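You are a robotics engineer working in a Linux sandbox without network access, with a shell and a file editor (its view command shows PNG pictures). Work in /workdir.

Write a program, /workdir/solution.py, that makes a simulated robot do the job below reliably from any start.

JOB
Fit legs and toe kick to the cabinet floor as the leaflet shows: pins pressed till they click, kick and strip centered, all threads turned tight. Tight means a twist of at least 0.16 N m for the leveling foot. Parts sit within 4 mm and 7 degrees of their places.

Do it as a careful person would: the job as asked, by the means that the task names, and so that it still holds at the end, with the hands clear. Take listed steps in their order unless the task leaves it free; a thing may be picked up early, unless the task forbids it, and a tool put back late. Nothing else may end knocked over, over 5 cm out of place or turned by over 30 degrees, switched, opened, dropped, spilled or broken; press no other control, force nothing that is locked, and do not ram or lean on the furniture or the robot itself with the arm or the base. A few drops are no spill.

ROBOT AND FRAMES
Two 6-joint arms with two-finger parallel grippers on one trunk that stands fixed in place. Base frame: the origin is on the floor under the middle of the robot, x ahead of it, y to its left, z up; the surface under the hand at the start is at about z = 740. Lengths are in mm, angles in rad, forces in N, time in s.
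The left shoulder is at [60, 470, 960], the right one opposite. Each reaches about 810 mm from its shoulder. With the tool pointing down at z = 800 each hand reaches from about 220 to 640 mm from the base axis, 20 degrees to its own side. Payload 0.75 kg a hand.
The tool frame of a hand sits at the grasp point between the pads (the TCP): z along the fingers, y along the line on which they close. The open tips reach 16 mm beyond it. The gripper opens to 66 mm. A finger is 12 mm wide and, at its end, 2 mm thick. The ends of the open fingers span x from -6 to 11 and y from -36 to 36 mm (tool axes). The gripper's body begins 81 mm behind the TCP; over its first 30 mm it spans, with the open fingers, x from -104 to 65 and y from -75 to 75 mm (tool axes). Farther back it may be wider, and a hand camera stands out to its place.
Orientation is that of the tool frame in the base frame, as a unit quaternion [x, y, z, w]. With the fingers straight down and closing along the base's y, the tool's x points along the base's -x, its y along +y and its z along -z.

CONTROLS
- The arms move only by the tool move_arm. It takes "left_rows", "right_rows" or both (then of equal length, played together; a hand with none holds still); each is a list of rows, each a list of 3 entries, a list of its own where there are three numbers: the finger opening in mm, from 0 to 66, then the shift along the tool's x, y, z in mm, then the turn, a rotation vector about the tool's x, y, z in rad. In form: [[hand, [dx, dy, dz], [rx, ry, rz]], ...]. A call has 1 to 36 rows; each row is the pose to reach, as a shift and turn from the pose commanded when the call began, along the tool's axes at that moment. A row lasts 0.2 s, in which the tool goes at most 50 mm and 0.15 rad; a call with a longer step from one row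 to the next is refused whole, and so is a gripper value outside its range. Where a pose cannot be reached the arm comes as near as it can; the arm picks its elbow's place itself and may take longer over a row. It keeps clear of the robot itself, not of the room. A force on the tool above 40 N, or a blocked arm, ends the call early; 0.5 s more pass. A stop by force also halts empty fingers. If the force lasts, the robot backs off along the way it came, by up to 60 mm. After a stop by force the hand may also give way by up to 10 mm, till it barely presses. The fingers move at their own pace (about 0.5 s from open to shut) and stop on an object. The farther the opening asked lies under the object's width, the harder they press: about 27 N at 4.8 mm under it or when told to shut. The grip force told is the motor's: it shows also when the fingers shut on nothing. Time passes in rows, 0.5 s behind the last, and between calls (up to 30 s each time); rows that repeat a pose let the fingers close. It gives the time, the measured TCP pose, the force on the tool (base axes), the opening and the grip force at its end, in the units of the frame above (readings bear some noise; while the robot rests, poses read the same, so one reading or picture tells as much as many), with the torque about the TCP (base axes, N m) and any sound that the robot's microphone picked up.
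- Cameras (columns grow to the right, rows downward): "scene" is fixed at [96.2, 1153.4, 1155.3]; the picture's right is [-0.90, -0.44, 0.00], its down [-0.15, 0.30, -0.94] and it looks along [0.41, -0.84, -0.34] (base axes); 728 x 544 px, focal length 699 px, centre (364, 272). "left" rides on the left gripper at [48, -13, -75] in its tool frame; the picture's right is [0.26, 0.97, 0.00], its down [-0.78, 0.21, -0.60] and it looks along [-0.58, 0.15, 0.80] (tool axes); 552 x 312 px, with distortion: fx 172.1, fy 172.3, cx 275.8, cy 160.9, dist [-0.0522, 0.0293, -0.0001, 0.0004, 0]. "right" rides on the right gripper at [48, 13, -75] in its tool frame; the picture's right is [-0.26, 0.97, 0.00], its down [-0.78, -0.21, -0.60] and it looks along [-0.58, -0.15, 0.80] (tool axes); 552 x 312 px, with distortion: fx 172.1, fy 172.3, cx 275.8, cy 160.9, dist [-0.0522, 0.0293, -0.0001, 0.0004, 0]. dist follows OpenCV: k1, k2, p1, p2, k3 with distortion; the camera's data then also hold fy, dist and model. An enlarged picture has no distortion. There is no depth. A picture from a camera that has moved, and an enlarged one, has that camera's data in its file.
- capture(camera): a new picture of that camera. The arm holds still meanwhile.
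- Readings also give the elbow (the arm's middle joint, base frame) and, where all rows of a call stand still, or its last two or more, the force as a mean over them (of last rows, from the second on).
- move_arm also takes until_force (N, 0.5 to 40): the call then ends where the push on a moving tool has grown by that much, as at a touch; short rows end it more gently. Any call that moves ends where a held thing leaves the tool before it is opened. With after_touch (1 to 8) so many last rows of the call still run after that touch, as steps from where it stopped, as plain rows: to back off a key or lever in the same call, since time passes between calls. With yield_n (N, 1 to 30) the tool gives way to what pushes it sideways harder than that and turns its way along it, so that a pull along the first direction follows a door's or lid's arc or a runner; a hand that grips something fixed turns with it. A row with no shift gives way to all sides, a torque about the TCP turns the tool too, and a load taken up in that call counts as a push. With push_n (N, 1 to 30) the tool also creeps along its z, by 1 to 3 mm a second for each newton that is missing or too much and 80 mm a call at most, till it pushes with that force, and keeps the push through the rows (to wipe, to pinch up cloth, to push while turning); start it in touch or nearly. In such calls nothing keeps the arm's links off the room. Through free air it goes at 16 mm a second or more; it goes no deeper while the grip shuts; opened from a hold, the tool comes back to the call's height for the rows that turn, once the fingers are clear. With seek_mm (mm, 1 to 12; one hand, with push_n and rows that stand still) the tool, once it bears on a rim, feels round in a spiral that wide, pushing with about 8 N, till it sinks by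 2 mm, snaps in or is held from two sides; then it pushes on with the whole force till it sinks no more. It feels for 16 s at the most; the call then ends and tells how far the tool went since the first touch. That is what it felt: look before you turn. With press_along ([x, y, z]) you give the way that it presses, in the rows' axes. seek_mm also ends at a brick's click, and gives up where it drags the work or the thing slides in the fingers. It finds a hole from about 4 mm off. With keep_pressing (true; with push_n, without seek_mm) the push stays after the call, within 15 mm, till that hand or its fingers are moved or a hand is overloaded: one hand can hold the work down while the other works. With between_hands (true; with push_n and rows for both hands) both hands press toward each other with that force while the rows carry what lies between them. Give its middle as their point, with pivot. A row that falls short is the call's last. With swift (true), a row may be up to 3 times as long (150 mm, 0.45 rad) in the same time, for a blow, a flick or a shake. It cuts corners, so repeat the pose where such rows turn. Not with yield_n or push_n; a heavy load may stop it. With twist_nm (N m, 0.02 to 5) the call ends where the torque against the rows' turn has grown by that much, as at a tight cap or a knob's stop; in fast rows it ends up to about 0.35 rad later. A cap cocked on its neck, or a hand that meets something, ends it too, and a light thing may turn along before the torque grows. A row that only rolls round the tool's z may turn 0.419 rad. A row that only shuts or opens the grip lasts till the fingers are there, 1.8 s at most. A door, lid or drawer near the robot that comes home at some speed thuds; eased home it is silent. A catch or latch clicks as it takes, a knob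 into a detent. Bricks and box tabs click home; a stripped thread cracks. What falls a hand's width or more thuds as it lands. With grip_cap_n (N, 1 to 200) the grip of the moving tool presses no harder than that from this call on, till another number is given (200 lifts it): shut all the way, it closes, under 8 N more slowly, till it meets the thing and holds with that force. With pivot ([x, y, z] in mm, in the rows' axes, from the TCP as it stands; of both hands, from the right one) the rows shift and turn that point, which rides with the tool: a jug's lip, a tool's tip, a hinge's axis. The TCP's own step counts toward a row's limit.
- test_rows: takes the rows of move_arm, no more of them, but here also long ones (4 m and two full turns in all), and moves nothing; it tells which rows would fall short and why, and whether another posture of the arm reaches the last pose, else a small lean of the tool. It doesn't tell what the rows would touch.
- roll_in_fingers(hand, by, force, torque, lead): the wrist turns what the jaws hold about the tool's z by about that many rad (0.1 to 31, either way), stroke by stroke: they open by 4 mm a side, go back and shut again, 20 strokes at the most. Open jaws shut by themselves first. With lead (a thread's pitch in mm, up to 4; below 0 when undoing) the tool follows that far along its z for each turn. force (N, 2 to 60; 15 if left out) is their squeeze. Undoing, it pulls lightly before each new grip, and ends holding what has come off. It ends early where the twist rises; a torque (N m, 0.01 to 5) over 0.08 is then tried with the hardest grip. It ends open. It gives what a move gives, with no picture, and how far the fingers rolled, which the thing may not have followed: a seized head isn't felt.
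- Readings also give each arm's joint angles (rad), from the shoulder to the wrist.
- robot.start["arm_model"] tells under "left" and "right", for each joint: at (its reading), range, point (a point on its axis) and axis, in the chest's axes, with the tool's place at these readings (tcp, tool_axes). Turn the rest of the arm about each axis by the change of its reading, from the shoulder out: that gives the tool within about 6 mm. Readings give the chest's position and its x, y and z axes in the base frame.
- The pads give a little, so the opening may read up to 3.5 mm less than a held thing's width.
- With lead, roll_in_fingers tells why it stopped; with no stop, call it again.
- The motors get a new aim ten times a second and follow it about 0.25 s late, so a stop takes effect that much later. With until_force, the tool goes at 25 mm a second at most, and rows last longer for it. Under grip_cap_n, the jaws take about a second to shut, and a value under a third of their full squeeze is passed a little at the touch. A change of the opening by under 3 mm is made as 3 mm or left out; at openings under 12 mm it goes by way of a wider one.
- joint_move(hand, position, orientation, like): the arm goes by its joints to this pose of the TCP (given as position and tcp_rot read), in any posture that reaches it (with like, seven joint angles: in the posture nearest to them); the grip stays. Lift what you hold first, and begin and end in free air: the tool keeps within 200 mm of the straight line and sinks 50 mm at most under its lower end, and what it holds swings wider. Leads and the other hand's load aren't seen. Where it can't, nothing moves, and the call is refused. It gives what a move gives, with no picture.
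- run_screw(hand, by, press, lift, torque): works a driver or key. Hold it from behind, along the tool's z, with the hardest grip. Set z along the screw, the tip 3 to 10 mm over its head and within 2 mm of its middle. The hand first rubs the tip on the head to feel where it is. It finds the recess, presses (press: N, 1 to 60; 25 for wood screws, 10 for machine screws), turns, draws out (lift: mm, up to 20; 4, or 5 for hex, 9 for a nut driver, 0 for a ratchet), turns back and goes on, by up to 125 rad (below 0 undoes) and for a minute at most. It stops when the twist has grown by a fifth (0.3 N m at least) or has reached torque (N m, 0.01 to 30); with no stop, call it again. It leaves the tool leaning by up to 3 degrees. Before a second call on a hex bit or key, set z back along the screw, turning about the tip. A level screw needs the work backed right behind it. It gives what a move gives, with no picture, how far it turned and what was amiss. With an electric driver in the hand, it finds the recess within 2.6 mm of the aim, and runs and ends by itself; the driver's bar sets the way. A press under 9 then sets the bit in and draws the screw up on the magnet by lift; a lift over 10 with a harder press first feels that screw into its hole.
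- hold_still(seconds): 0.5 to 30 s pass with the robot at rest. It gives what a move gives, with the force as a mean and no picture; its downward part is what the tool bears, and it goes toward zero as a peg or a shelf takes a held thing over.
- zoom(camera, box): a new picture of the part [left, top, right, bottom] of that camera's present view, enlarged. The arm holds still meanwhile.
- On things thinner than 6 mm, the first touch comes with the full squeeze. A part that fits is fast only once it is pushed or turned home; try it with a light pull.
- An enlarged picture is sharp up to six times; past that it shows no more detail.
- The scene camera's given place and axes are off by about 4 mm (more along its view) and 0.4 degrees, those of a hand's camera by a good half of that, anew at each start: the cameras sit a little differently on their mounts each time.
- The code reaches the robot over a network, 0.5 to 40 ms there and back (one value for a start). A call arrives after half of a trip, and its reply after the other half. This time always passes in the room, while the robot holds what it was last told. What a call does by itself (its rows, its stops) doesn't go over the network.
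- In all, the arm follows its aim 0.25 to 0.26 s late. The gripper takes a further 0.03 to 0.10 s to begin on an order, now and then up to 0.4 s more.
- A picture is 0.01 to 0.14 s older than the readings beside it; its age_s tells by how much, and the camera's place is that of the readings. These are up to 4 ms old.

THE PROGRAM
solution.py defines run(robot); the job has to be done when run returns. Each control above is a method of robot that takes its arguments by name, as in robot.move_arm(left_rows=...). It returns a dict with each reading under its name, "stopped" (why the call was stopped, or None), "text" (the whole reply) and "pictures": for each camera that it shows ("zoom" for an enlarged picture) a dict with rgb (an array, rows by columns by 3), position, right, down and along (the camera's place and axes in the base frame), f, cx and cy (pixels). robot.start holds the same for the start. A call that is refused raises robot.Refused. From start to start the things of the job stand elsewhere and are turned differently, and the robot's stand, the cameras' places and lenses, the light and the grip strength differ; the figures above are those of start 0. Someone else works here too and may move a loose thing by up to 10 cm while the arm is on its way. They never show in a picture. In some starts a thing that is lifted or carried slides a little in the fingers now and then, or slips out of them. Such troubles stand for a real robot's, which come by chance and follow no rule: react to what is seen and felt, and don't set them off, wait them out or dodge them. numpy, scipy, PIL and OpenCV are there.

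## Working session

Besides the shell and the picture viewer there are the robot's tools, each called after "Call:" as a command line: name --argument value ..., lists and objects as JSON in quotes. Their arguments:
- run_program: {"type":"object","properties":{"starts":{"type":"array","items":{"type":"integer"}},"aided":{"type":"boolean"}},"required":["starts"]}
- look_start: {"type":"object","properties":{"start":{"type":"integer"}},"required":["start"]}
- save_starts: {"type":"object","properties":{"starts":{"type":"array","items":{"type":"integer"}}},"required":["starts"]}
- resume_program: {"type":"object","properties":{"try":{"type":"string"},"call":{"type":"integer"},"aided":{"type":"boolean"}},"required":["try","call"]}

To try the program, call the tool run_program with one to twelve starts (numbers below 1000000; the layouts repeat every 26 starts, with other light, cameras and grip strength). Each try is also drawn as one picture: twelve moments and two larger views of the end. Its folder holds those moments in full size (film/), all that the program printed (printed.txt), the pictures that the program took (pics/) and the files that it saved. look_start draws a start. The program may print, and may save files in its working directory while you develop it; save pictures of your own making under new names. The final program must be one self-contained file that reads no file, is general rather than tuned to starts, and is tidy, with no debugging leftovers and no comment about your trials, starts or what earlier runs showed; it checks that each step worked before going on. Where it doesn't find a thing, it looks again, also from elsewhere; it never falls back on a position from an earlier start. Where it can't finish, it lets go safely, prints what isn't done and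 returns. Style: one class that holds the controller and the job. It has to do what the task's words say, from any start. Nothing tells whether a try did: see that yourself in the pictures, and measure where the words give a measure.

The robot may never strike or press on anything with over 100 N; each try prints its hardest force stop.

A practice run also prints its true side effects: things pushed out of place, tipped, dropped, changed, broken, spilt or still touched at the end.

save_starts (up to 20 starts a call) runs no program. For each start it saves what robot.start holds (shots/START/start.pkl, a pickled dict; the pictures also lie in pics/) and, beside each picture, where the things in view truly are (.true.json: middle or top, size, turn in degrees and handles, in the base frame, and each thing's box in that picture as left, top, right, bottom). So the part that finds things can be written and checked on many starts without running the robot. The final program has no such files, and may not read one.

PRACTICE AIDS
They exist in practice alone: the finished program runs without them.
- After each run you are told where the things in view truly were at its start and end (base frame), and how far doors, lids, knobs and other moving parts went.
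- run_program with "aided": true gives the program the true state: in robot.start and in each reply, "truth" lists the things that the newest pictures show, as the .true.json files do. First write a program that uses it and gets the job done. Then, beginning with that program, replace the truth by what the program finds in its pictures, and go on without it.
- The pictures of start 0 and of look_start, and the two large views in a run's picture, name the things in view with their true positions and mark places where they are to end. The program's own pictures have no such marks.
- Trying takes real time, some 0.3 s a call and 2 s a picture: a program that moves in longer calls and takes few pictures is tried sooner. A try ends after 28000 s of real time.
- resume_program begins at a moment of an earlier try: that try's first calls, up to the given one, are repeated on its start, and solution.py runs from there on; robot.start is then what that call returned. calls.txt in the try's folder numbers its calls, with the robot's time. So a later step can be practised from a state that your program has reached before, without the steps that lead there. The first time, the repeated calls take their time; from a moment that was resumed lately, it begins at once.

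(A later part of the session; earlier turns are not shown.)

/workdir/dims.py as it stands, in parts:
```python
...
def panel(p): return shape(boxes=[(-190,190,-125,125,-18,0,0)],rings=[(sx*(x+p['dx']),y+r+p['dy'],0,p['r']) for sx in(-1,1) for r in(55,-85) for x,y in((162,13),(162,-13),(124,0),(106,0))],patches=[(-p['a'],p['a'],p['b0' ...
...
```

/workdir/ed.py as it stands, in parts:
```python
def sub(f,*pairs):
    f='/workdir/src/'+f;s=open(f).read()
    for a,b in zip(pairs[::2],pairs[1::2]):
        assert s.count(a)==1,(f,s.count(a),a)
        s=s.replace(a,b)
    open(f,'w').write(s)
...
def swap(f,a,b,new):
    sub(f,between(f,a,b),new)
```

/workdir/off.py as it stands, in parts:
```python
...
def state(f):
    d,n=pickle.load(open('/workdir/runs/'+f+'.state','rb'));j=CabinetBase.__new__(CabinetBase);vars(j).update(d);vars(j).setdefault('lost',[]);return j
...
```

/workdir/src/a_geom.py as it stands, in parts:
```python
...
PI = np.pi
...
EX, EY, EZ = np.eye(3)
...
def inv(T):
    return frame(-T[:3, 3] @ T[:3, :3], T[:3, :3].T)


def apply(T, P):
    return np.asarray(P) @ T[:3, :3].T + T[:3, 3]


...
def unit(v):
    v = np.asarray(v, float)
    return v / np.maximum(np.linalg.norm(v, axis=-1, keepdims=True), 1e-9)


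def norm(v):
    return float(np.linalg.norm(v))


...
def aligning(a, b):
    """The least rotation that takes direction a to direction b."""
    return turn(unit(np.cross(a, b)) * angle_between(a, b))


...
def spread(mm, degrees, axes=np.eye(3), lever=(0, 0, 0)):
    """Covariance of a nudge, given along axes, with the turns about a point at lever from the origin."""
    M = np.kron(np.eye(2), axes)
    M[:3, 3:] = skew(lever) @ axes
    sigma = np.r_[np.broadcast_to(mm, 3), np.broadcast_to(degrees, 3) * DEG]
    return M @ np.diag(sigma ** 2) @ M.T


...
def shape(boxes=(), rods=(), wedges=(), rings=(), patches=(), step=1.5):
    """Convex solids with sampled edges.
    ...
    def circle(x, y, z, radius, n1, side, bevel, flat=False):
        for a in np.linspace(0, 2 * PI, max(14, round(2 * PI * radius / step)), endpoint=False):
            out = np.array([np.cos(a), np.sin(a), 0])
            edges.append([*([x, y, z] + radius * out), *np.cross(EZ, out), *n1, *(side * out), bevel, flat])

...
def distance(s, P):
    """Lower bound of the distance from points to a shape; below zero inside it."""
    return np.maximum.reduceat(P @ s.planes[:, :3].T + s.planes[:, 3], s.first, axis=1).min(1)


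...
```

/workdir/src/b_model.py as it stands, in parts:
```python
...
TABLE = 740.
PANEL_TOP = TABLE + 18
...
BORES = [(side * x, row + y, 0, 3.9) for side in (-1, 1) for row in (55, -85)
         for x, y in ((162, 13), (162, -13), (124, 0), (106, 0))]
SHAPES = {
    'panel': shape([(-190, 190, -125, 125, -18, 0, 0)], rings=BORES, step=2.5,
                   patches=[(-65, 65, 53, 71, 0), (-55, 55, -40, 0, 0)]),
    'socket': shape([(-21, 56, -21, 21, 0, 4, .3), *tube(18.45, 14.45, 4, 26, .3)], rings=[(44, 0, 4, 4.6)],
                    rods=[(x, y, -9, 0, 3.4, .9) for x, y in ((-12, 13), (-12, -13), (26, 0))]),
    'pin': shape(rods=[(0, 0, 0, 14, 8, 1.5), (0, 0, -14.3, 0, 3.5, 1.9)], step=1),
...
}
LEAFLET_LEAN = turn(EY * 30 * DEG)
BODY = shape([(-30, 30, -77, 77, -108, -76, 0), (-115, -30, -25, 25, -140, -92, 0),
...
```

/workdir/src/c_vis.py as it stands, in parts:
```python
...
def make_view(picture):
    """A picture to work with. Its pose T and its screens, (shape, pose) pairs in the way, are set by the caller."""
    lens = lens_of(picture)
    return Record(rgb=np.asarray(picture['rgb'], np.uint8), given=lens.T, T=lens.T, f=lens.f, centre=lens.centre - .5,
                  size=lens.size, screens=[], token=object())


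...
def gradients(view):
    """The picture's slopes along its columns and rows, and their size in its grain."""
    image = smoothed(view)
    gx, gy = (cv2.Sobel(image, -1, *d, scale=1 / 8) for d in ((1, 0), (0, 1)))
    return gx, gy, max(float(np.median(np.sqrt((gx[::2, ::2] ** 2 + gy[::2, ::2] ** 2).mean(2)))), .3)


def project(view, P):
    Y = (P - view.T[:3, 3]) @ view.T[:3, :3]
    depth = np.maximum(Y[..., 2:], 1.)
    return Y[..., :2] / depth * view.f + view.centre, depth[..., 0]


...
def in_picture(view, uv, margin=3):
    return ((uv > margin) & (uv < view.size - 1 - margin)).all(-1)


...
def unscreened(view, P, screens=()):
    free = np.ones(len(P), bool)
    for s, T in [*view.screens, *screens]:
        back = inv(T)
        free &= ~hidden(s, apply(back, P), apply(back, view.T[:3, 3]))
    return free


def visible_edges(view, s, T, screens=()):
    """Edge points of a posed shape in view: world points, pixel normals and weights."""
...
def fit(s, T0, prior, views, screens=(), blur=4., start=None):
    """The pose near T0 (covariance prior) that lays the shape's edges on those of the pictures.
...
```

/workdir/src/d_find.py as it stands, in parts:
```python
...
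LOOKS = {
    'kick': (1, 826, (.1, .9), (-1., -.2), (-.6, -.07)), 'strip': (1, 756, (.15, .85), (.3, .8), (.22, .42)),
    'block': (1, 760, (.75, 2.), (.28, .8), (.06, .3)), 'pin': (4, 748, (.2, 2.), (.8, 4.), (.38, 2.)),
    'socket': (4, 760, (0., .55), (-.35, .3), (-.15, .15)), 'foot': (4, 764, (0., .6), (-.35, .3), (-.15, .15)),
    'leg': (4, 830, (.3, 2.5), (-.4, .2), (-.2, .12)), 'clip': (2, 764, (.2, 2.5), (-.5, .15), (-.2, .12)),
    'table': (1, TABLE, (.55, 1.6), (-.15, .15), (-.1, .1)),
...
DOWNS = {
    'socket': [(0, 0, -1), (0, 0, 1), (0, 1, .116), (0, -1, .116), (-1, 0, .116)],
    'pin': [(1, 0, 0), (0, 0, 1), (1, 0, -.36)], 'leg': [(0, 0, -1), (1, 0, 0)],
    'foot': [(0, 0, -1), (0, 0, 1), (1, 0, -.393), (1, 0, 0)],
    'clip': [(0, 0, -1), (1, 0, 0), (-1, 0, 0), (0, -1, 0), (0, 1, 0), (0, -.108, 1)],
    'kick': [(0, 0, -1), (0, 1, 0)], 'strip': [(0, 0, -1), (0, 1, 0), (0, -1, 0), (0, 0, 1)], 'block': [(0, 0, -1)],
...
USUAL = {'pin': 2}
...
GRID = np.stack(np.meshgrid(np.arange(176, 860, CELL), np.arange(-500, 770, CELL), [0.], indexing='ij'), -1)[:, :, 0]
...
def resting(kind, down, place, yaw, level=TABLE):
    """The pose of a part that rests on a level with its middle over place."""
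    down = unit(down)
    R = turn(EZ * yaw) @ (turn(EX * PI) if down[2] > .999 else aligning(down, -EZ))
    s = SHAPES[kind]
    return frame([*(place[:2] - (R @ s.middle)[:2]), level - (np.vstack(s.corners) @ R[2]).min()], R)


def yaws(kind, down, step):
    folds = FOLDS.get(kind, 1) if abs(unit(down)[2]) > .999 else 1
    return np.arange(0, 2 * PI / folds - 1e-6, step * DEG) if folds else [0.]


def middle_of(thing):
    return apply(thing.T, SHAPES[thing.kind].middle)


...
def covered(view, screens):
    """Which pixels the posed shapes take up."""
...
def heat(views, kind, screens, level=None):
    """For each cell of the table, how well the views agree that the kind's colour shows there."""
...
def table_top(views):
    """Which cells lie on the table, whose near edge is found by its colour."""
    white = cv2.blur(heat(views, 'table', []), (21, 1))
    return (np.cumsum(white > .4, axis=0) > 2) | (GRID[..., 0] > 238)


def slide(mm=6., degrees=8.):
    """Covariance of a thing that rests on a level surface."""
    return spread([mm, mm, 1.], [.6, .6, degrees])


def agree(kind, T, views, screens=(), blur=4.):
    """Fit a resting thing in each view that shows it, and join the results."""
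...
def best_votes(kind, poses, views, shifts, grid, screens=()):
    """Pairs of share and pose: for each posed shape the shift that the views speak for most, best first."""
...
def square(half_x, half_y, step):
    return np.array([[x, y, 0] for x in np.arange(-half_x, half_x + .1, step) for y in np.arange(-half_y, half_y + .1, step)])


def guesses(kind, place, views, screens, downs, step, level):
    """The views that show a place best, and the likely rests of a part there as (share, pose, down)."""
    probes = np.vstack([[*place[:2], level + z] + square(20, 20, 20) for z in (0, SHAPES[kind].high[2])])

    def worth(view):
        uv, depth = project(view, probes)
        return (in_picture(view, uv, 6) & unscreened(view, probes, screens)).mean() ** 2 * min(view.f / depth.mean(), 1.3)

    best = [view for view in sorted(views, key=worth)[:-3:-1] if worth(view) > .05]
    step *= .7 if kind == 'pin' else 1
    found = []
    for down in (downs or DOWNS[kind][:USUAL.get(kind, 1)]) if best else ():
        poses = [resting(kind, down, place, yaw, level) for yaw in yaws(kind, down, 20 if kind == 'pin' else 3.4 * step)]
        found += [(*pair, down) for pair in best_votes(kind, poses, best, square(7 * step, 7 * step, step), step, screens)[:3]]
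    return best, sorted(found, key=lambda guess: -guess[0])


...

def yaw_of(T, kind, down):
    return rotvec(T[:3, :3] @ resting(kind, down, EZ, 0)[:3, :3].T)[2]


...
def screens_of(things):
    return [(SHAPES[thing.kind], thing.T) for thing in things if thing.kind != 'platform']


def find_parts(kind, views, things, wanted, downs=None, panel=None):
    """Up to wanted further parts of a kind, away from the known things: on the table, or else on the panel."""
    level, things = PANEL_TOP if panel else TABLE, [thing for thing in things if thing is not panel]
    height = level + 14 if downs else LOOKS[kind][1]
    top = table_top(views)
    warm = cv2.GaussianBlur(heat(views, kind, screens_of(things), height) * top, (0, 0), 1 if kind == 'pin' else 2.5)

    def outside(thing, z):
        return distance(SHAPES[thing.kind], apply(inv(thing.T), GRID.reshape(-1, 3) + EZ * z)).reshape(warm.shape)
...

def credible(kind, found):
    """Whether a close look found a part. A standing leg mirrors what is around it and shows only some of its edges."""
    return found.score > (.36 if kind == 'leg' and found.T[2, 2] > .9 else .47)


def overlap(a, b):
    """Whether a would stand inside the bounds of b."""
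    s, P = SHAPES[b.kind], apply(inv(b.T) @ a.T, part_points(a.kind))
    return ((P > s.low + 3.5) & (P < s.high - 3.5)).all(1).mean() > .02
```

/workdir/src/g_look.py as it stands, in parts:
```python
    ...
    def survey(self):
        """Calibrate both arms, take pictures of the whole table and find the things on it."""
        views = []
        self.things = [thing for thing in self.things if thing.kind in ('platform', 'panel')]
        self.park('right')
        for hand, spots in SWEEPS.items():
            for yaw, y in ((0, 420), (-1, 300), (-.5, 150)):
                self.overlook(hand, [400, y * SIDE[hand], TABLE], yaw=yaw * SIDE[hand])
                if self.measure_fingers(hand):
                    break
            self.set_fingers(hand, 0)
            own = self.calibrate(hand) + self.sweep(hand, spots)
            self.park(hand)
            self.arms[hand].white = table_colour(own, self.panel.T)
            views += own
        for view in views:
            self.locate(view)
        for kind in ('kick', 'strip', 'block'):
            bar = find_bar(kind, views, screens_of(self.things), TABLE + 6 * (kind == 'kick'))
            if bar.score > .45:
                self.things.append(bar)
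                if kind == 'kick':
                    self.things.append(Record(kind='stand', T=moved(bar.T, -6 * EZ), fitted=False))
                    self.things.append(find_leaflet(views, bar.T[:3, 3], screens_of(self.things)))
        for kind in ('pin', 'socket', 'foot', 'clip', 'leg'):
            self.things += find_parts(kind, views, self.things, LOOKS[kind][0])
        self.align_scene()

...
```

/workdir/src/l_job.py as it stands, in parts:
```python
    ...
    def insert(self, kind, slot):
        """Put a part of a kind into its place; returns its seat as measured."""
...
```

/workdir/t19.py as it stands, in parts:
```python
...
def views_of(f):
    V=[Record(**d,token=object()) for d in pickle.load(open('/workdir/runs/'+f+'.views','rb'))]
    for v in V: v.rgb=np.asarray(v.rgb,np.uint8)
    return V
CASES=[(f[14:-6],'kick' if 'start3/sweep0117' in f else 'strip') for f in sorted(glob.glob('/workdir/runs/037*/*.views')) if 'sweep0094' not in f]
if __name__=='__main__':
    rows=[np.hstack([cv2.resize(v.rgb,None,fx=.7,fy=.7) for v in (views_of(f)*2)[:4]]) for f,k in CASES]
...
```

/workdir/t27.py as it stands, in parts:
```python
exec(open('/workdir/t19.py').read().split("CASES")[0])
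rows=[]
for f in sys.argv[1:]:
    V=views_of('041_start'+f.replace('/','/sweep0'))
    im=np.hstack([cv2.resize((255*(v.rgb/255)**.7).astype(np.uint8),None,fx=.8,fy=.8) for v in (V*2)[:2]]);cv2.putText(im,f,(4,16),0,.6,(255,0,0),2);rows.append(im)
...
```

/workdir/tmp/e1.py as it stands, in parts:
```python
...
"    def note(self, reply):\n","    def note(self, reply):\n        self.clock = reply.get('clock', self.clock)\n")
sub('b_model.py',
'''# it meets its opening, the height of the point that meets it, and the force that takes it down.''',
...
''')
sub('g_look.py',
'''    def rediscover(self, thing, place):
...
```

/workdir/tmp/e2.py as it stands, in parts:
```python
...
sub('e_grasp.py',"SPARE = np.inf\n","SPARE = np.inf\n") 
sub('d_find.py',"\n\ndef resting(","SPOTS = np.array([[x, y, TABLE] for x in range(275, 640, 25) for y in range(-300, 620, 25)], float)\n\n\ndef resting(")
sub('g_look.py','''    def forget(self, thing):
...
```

View /workdir/tmp/m.jpg

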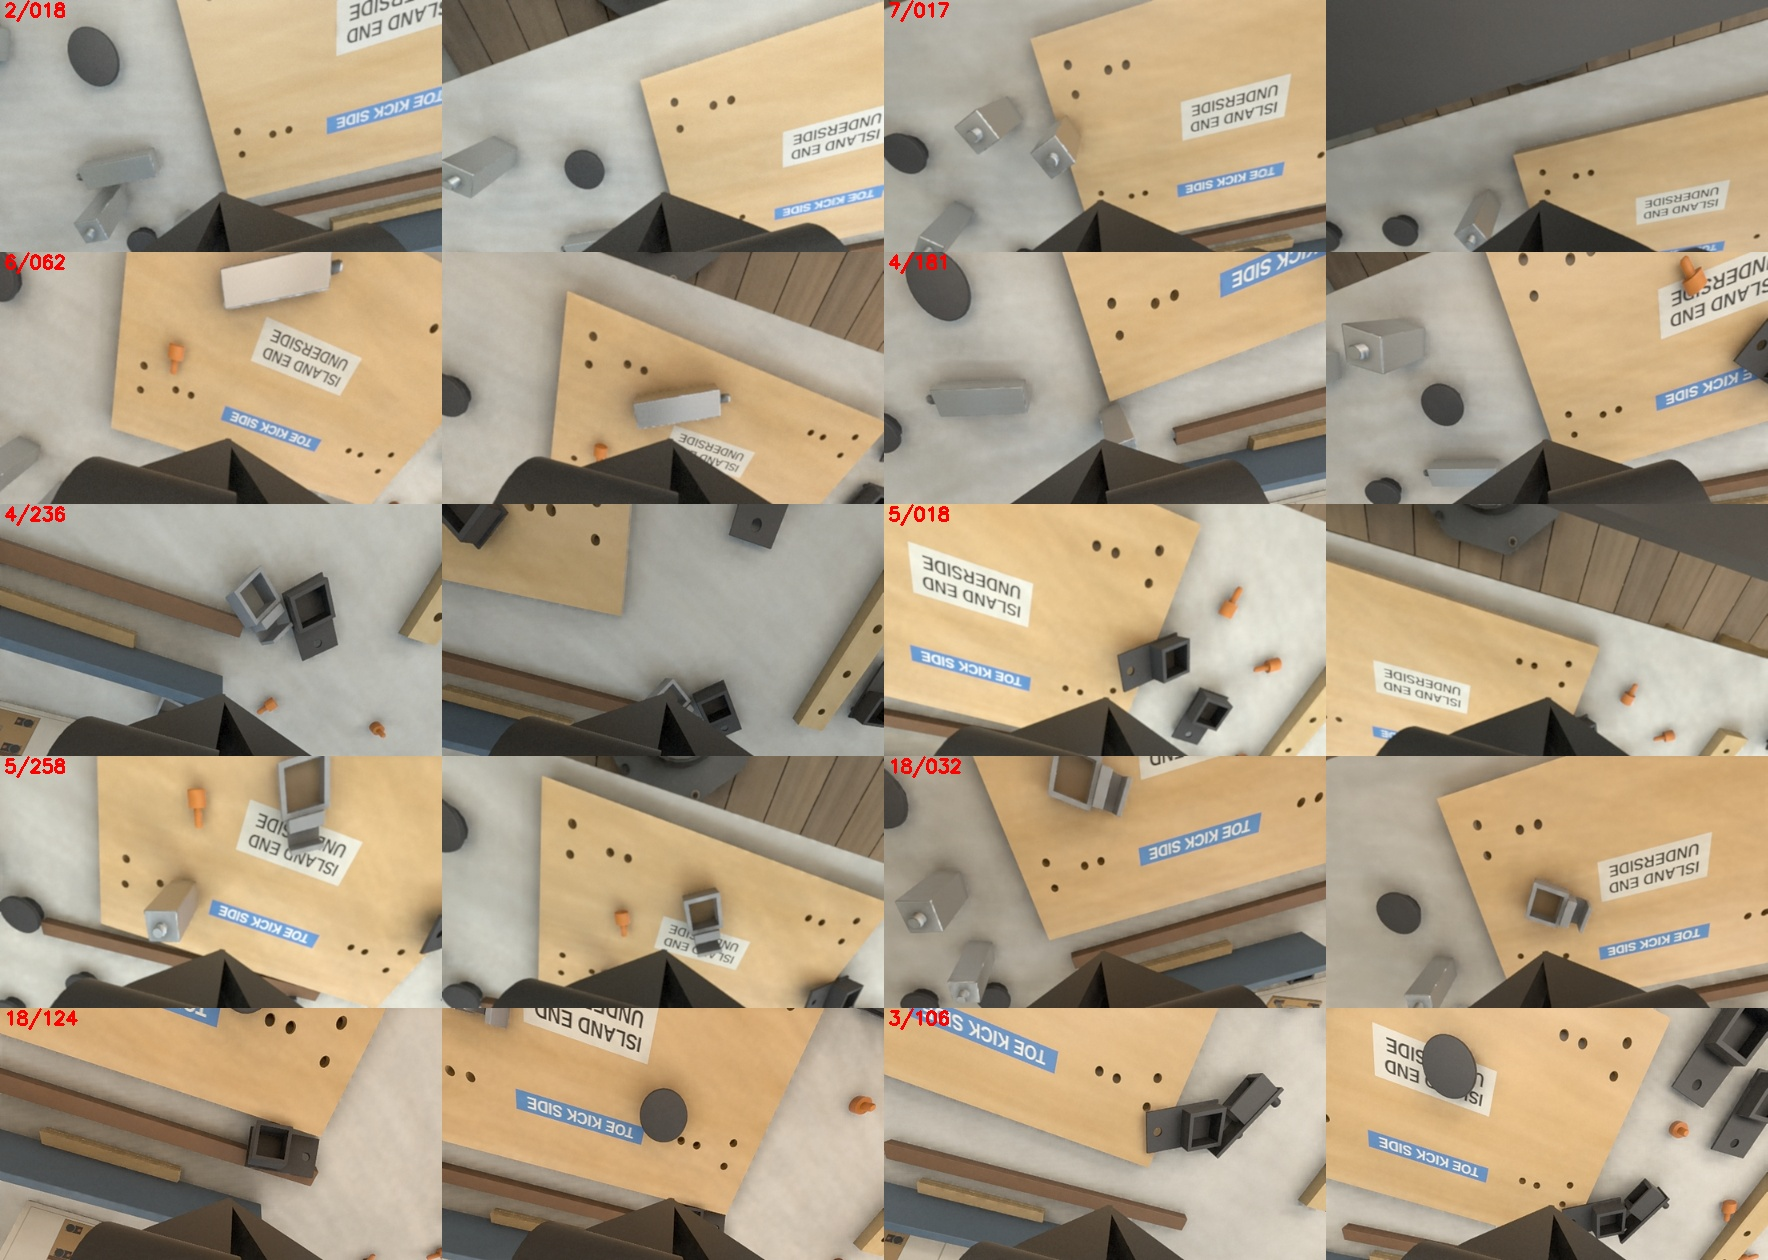

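```bash
cd /workdir; cp -r src /workdir/tmp/src_ctx10a; cat > /tmp/e4.py <<'E'
import sys;sys.path.insert(0,'/workdir')
from ed import *
sub('c_vis.py','''"""A picture to work with. Its pose T and its screens, (shape, pose) pairs in the way, are set by the caller."""''',
'''"""A picture to work with. The caller sets its pose T, its screens ((shape, pose) pairs in the way) and what counts."""''',
"screens=[], token=object())","screens=[], counts=1, token=object())",
"    return gx, gy, max(float(","    return gx * view.counts, gy * view.counts, max(float(")
sub('b_model.py',"LEAFLET_LEAN =","""MARKINGS = shape([(*label[:4], -1, 0, 0) for label in LABELS] + [(-190, 190, y - 1, y + 1, -18, 0, 0) for y in (-125, 125)]
                 + [(x - 1, x + 1, -125, 125, -18, 0, 0) for x in (-190, 190)], step=200)
LEAFLET_LEAN =""","""rings=BORES, step=2.5,
                   patches=[(-65, 65, 53, 71, 0), (-55, 55, -40, 0, 0)]),""","rings=BORES, patches=LABELS, step=2.5),",
"SHAPES = {","LABELS = [(-65, 65, 53, 71, 0), (-55, 55, -40, 0, 0)]\nSHAPES = {")
swap('d_find.py','def guesses(','def yaw_of(','''def clearest(kind, place, views, screens):
    """The two views that show a part at a place best."""
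    probes = np.vstack([place + z * EZ + square(20, 20, 20) for z in (0, SHAPES[kind].high[2])])

    def worth(view):
        uv, depth = project(view, probes)
        return (in_picture(view, uv, 6) & unscreened(view, probes, screens)).mean() ** 2 * min(view.f / depth.mean(), 1.3)

    return [view for view in sorted(views, key=worth)[:-3:-1] if worth(view) > .05]


def guesses(kind, place, views, screens, step):
    """The views that show a place best, and the likely rests of a part there as (share, pose, down)."""
    best, found = clearest(kind, np.r_[place[:2], TABLE], views, screens), []
    step *= .7 if kind == 'pin' else 1
    for down in DOWNS[kind][:USUAL.get(kind, 1)] if best else ():
        poses = [resting(kind, down, place, yaw) for yaw in yaws(kind, down, 20 if kind == 'pin' else 3.4 * step)]
        found += [(*pair, down) for pair in best_votes(kind, poses, best, square(7 * step, 7 * step, step), step, screens)[:3]]
    return best, sorted(found, key=lambda guess: -guess[0])


def find_near(kind, place, views, screens):
    """The best fit of a part of that kind around a place."""
    best, likely = guesses(kind, place, views, screens, 3.)
    found = [Record(score=0.)]
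    for _, T, down in likely[:6]:
        T = fit(SHAPES[kind], T, slide(), best[:1], screens, best[0].f / 85).T
        found.append(agree(kind, resting(kind, down, apply(T, SHAPES[kind].middle), yaw_of(T, kind, down)), views, screens))
    return max(found, key=lambda thing: thing.score)


''')
swap('d_find.py','def find_parts(','def credible(','''def distances(thing, z):
    """How far the cells of the table, at a height, lie from a thing."""
    return distance(SHAPES[thing.kind], apply(inv(thing.T), GRID.reshape(-1, 3) + EZ * z)).reshape(GRID.shape[:2])


def hot_spots(kind, warm, things):
    """The warmest places of a map of the table, away from the known things."""
    warm, spots = cv2.GaussianBlur(warm, (0, 0), 1 if kind == 'pin' else 2.5), []
    for thing in things:
        warm *= distances(thing, TABLE + 12) > (2 if kind == 'pin' else 8)
    while warm.max() > .1 and len(spots) < 40:
        spots.append(GRID.reshape(-1, 3)[warm.argmax()])
        warm *= np.linalg.norm(GRID - spots[-1], axis=2) > (20 if kind == 'pin' else 32)
    return spots


def around(place, things):
    return [t for t in things if norm(middle_of(t)[:2] - place[:2]) < SHAPES[t.kind].radius + 110]


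def find_parts(kind, views, things):
    """The parts of a kind that stand on the table, away from the known things."""
    wanted, top, found = LOOKS[kind][0], table_top(views), []
    ranked = [guess for spot in hot_spots(kind, heat(views, kind, screens_of(things)) * top, things)
              for guess in guesses(kind, spot, views, screens_of(around(spot, things)), 5.)[1][:1]]
    for _, T, _ in sorted(ranked, key=lambda guess: -guess[0])[:3 * wanted + 3]:
        place = apply(T, SHAPES[kind].middle)
        if sum(part.score > .55 for part in found) < wanted and all(norm(middle_of(part) - place) > 18 for part in found):
            near = around(place, things + found)
            part = find_near(kind, place, views, screens_of(near))
            if (part.score > .4 and top.flat[np.linalg.norm(GRID - middle_of(part), axis=2).argmin()]
                    and not any(overlap(part, other) for other in near)):
                found.append(part)
    return sorted(found, key=lambda part: -part.score)[:wanted]


def novel(view, things):
    """A view in which only those edges count that no known thing explains."""
    known = covered(view, view.screens + [(MARKINGS if t.kind == 'panel' else SHAPES[t.kind], t.T) for t in things])
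    return Record(**{**vars(view), 'counts': ~known[..., None], 'token': object()})


def stray_spots(kind, views, things, panel):
    """Places on the table or the panel where something of a kind's looks shows."""
    others = [thing for thing in things if thing is not panel]
    inside = distances(panel, PANEL_TOP - 5) < 0
    low, high = (heat(views, kind, screens_of(others) + [(MARKINGS, panel.T)], z + 14) for z in (TABLE, PANEL_TOP))
    spots = hot_spots(kind, np.where(inside, high, low) * table_top(views), others)
    return [spot + EZ * (PANEL_TOP if distance(SHAPES['panel'], apply(inv(panel.T), [spot + EZ * 750]))[0] < 0 else TABLE)
            for spot in spots]


def find_strays(kind, place, views, things, leaning):
    """Fits of a part that lies on any side around a place, or leans on something; worth tells how much each explains."""
    s, screens, found = SHAPES[kind], screens_of(around(place, things)), []
    best, downs = clearest(kind, place, views, screens), unit(DOWNS[kind])
    if leaning:
        cone = [[.38 * np.cos(a), .38 * np.sin(a), 1] for a in np.arange(6) * PI / 3 + .5]
        downs = [aligning(EZ + [1e-3, 0, 0], down) @ unit(side) for down in downs for side in cone]
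    poses = [resting(kind, down, place, yaw, place[2]) for down in downs for yaw in yaws(kind, down, 15)]
    step = 2.5 if kind == 'pin' else 4
    for _, T in best_votes(kind, poses, best[:1], square(9 * step, 9 * step, step), step)[:24 if leaning else 12] if best else ():
        lever = T[:3, :3] @ s.middle
        prior = spread([6, 6, 5], 10, lever=lever) if leaning else spread([6, 6, 1], [.6, .6, 8], lever=lever)
        T = fit(s, T, prior, best[:1], screens, best[0].f / 70).T
        if leaning and len(best) > 1:
            ray = unit(T[:3, 3] + lever - best[0].T[:3, 3])
            T = best_votes(kind, [T], best, ray * np.arange(-24, 25, 3)[:, None], 3)[0][1]
        T = fit(s, T, prior, best, screens).T
        fits = [fit(s, T, spread(1.5, .7, lever=lever), [view], screens, 2.5) for view in best]
        seen, hits = sum(f.seen for f in fits), sum(f.seen * f.score for f in fits)
        found.append(Record(kind=kind, T=T, fitted=False, seen=seen, score=hits / (seen + 8),
                            worth=(hits - .3 * seen) * (.85 if leaning else 1)))
    return found


''')
sub('g_look.py',"find_parts(kind, views, self.things, LOOKS[kind][0])","find_parts(kind, views, self.things)")
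E
python3 /tmp/e4.py; sed -i 's/V=\[Record(\*\*d,token=object())/V=[Record(**{"counts":1,**d},token=object())/' t19.py
cat > t28.py <<'E'
exec(open('/workdir/t19.py').read().split("CASES")[0]);import re
CASES={'2/018':(463,-216),'7/017':(332,-47),'6/062':(345,131),'4/181':(448,-158),'4/236':(555,432),'5/018':(397,280),'5/258':(342,80),'18/032':(405,-7),'18/124':(563,259),'3/106':(496,303)}
def load(c):
    f='041_start'+c.replace('/','/sweep0');j=state(f);return j,views_of(f),j.lost[0].kind,middle_of(j.lost[0])
def draw(v,parts):
    im=np.ascontiguousarray((255*(v.rgb/255)**.7*(.6+.4*v.counts)).astype(np.uint8))
    for p,col in parts:
        for u in project(v,visible_edges(v,SHAPES[p.kind],p.T)[0])[0]: cv2.circle(im,(int(u[0]*16),int(u[1]*16)),8,col,-1,cv2.LINE_AA,4)
    return im
def desc(p): return '%s w%.0f s%.2f n%d up%s'%(middle_of(p).round().astype(int),p.worth,p.score,p.seen,p.T[2,:3].round(1))
if __name__=='__main__':
  ims=[]
  for c in sys.argv[1:] or CASES:
    j,V,kind,place=load(c);t0=time.time();V=[novel(v,j.things) for v in V];spots=stray_spots(kind,V,j.things,j.panel)
    print(c,kind,'truth',CASES.get(c),'spots',[tuple(int(x) for x in s[:2]) for s in spots[:8]],len(spots))
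    res=[]
    for s in spots[:5]:
        for lean in (0,1):
            f=find_strays(kind,s,V,j.things,lean)
            if f: res.append((max(f,key=lambda p:p.worth),lean))
    res.sort(key=lambda r:-r[0].worth)
    for p,l in res[:4]: print('    ',l,desc(p))
    print('    t',round(time.time()-t0),flush=True)
    if res:
        v=clearest(kind,middle_of(res[0][0])-10*EZ,V,[])[0];ims.append(draw(v,[(res[0][0],(0,255,0))]))
  ims+=[0*ims[0]]*(-len(ims)%3);cv2.imwrite('m.jpg',np.vstack([np.hstack(ims[k:k+3]) for k in range(0,len(ims),3)])[...,::-1])
E
timeout 560 python3 t28.py
```

```text
2/018 leg truth (463, -216) spots [(464, -160), (460, -256), (444, -228), (452, -192), (492, -176), (476, -100), (316, -100), (352, -100)] 40
     0 [ 467 -209  754] w14 s0.36 n188 up[-1. -0. -0.]
     0 [ 467 -209  754] w13 s0.36 n188 up[-1. -0. -0.]
     1 [ 466 -209  754] w12 s0.36 n188 up[-1. -0. -0.]
     1 [ 467 -210  753] w12 s0.36 n188 up[-1. -0. -0.]
    t 17
7/017 leg truth (332, -47) spots [(352, -84), (384, -80), (292, -204), (320, -80), (236, 96), (276, -312), (288, -76), (232, 20)] 40
     1 [211  70 777] w21 s0.40 n214 up[-0.8  0.6  0.1]
     1 [349 -64 795] w20 s0.59 n64 up[-0.2  0.3  0.9]
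     1 [349 -63 795] w19 s0.57 n65 up[-0.2  0.2  0.9]
     1 [349 -62 795] w19 s0.56 n65 up[-0.2  0.2  1. ]
    t 15
6/062 leg truth (345, 131) spots [(376, -100), (328, 164), (396, 396), (356, 88), (344, 136), (408, -96), (556, -112), (424, -28)] 40
     0 [338 128 770] w122 s0.73 n268 up[-1.  0.  0.]
     0 [338 128 770] w122 s0.73 n268 up[-1.  0.  0.]
     0 [338 128 769] w122 s0.73 n268 up[-1. -0.  0.]
     1 [339 128 769] w99 s0.74 n251 up[-1.  0. -0.]
    t 15
4/181 leg truth (448, -158) spots [(328, 156), (412, 116), (408, 148), (336, 108), (448, -116), (432, -204), (436, -148), (416, -176)] 40
     0 [331 148 772] w49 s0.62 n138 up[-1.  0. -0.]
     0 [ 446 -161  754] w44 s0.44 n288 up[-1. -0. -0.]
     1 [326 142 790] w43 s0.64 n133 up[-1.   0.2  0.1]
     1 [326 142 790] w43 s0.64 n133 up[-1.   0.2  0.1]
    t 17
4/236 clip truth (555, 432) spots [(540, 424), (572, 516), (536, 512), (544, 392), (508, 432), (504, 488), (572, 436), (480, 576)] 40
     1 [545 431 732] w61 s0.57 n251 up[0.2 1.  0.2]
     1 [544 430 747] w47 s0.56 n192 up[0.3 1.  0.1]
     1 [544 430 747] w47 s0.56 n193 up[0.3 1.  0.1]
     0 [541 428 772] w35 s0.46 n188 up[ 0. -1.  0.]
    t 35
5/018 socket truth (397, 280) spots [(384, 312), (400, 264), (412, 296), (356, 296), (432, 268), (400, 340)] 6
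     1 [393 289 768] w91 s0.67 n276 up[ 0.5 -0.   0.9]
     1 [393 289 768] w91 s0.67 n276 up[ 0.5 -0.   0.9]
     1 [393 289 768] w90 s0.66 n281 up[ 0.5 -0.   0.9]
     1 [393 289 769] w89 s0.66 n277 up[ 0.5 -0.   0.9]
    t 34
5/258 clip truth (342, 80) spots [(388, 332), (508, -192), (336, 96), (556, -216), (328, 64), (364, 308), (676, -248), (248, 144)] 40
     1 [335  82 757] w76 s0.65 n245 up[0.  1.  0.1]
     1 [329  74 789] w62 s0.57 n255 up[-0.3 -1.  -0.1]
     0 [329  73 791] w56 s0.53 n219 up[-0. -1. -0.]
     0 [338  78 789] w50 s0.47 n274 up[ 0. -1. -0.]
    t 30
18/032 clip truth (405, -7) spots [(412, 0), (384, -24), (348, -156), (416, -32), (348, -108), (616, 232), (544, -276), (572, -172)] 40
     0 [405  -7 771] w184 s0.80 n353 up[ 0. -0.  1.]
     0 [405  -7 771] w184 s0.80 n353 up[-0. -0.  1.]
     1 [405  -7 770] w163 s0.81 n363 up[ 0. -0.  1.]
     1 [405  -7 770] w158 s0.80 n356 up[ 0. -0.  1.]
    t 35
18/124 socket truth (563, 259) spots [(556, 268), (556, 220), (620, -24), (624, 160), (612, 92), (604, 4), (608, 60), (628, 192)] 10
     1 [579  92 771] w24 s0.40 n264 up[ 0.   0.2 -1. ]
     1 [629 118 767] w22 s0.43 n167 up[ 0.1  0.3 -0.9]
     1 [548 231 777] w8 s0.34 n171 up[0.9 0.2 0.3]
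     0 [648 134 757] w1 s0.29 n82 up[-0.  0. -1.]
    t 38
3/106 socket truth (496, 303) spots [(300, 360), (484, 316), (328, 344), (460, 340), (284, 388), (436, 364), (512, 300), (496, 268)] 13
     1 [493 303 764] w107 s0.56 n464 up[ 0.2 -0.1  1. ]
     1 [493 303 764] w106 s0.56 n464 up[ 0.2 -0.1  1. ]
     0 [303 358 758] w73 s0.58 n245 up[ 0. -0.  1.]
     0 [303 358 758] w73 s0.58 n245 up[ 0. -0.  1.]
    t 38
```

```bash
cd /workdir && wc -l src/*.py && cat build.sh
```

```text
   197 src/a_geom.py
   162 src/b_model.py
   188 src/c_vis.py
   330 src/d_find.py
   101 src/e_grasp.py
   221 src/f_arm.py
   237 src/g_look.py
   132 src/h_plan.py
   168 src/i_pick.py
   307 src/j_place.py
    93 src/k_screw.py
   140 src/l_job.py
     4 src/z_run.py
  2280 total
#!/bin/bash
# usage: build.sh [experiment file]   (no argument: the final program)
cd /workdir
if [ -n "$1" ]; then cat src/[a-y]_*.py dbg.py explib.py $1 > solution.py; else cat src/[a-z]_*.py > solution.py; fi
python3 -m py_compile solution.py && rm -rf __pycache__/solution*
```

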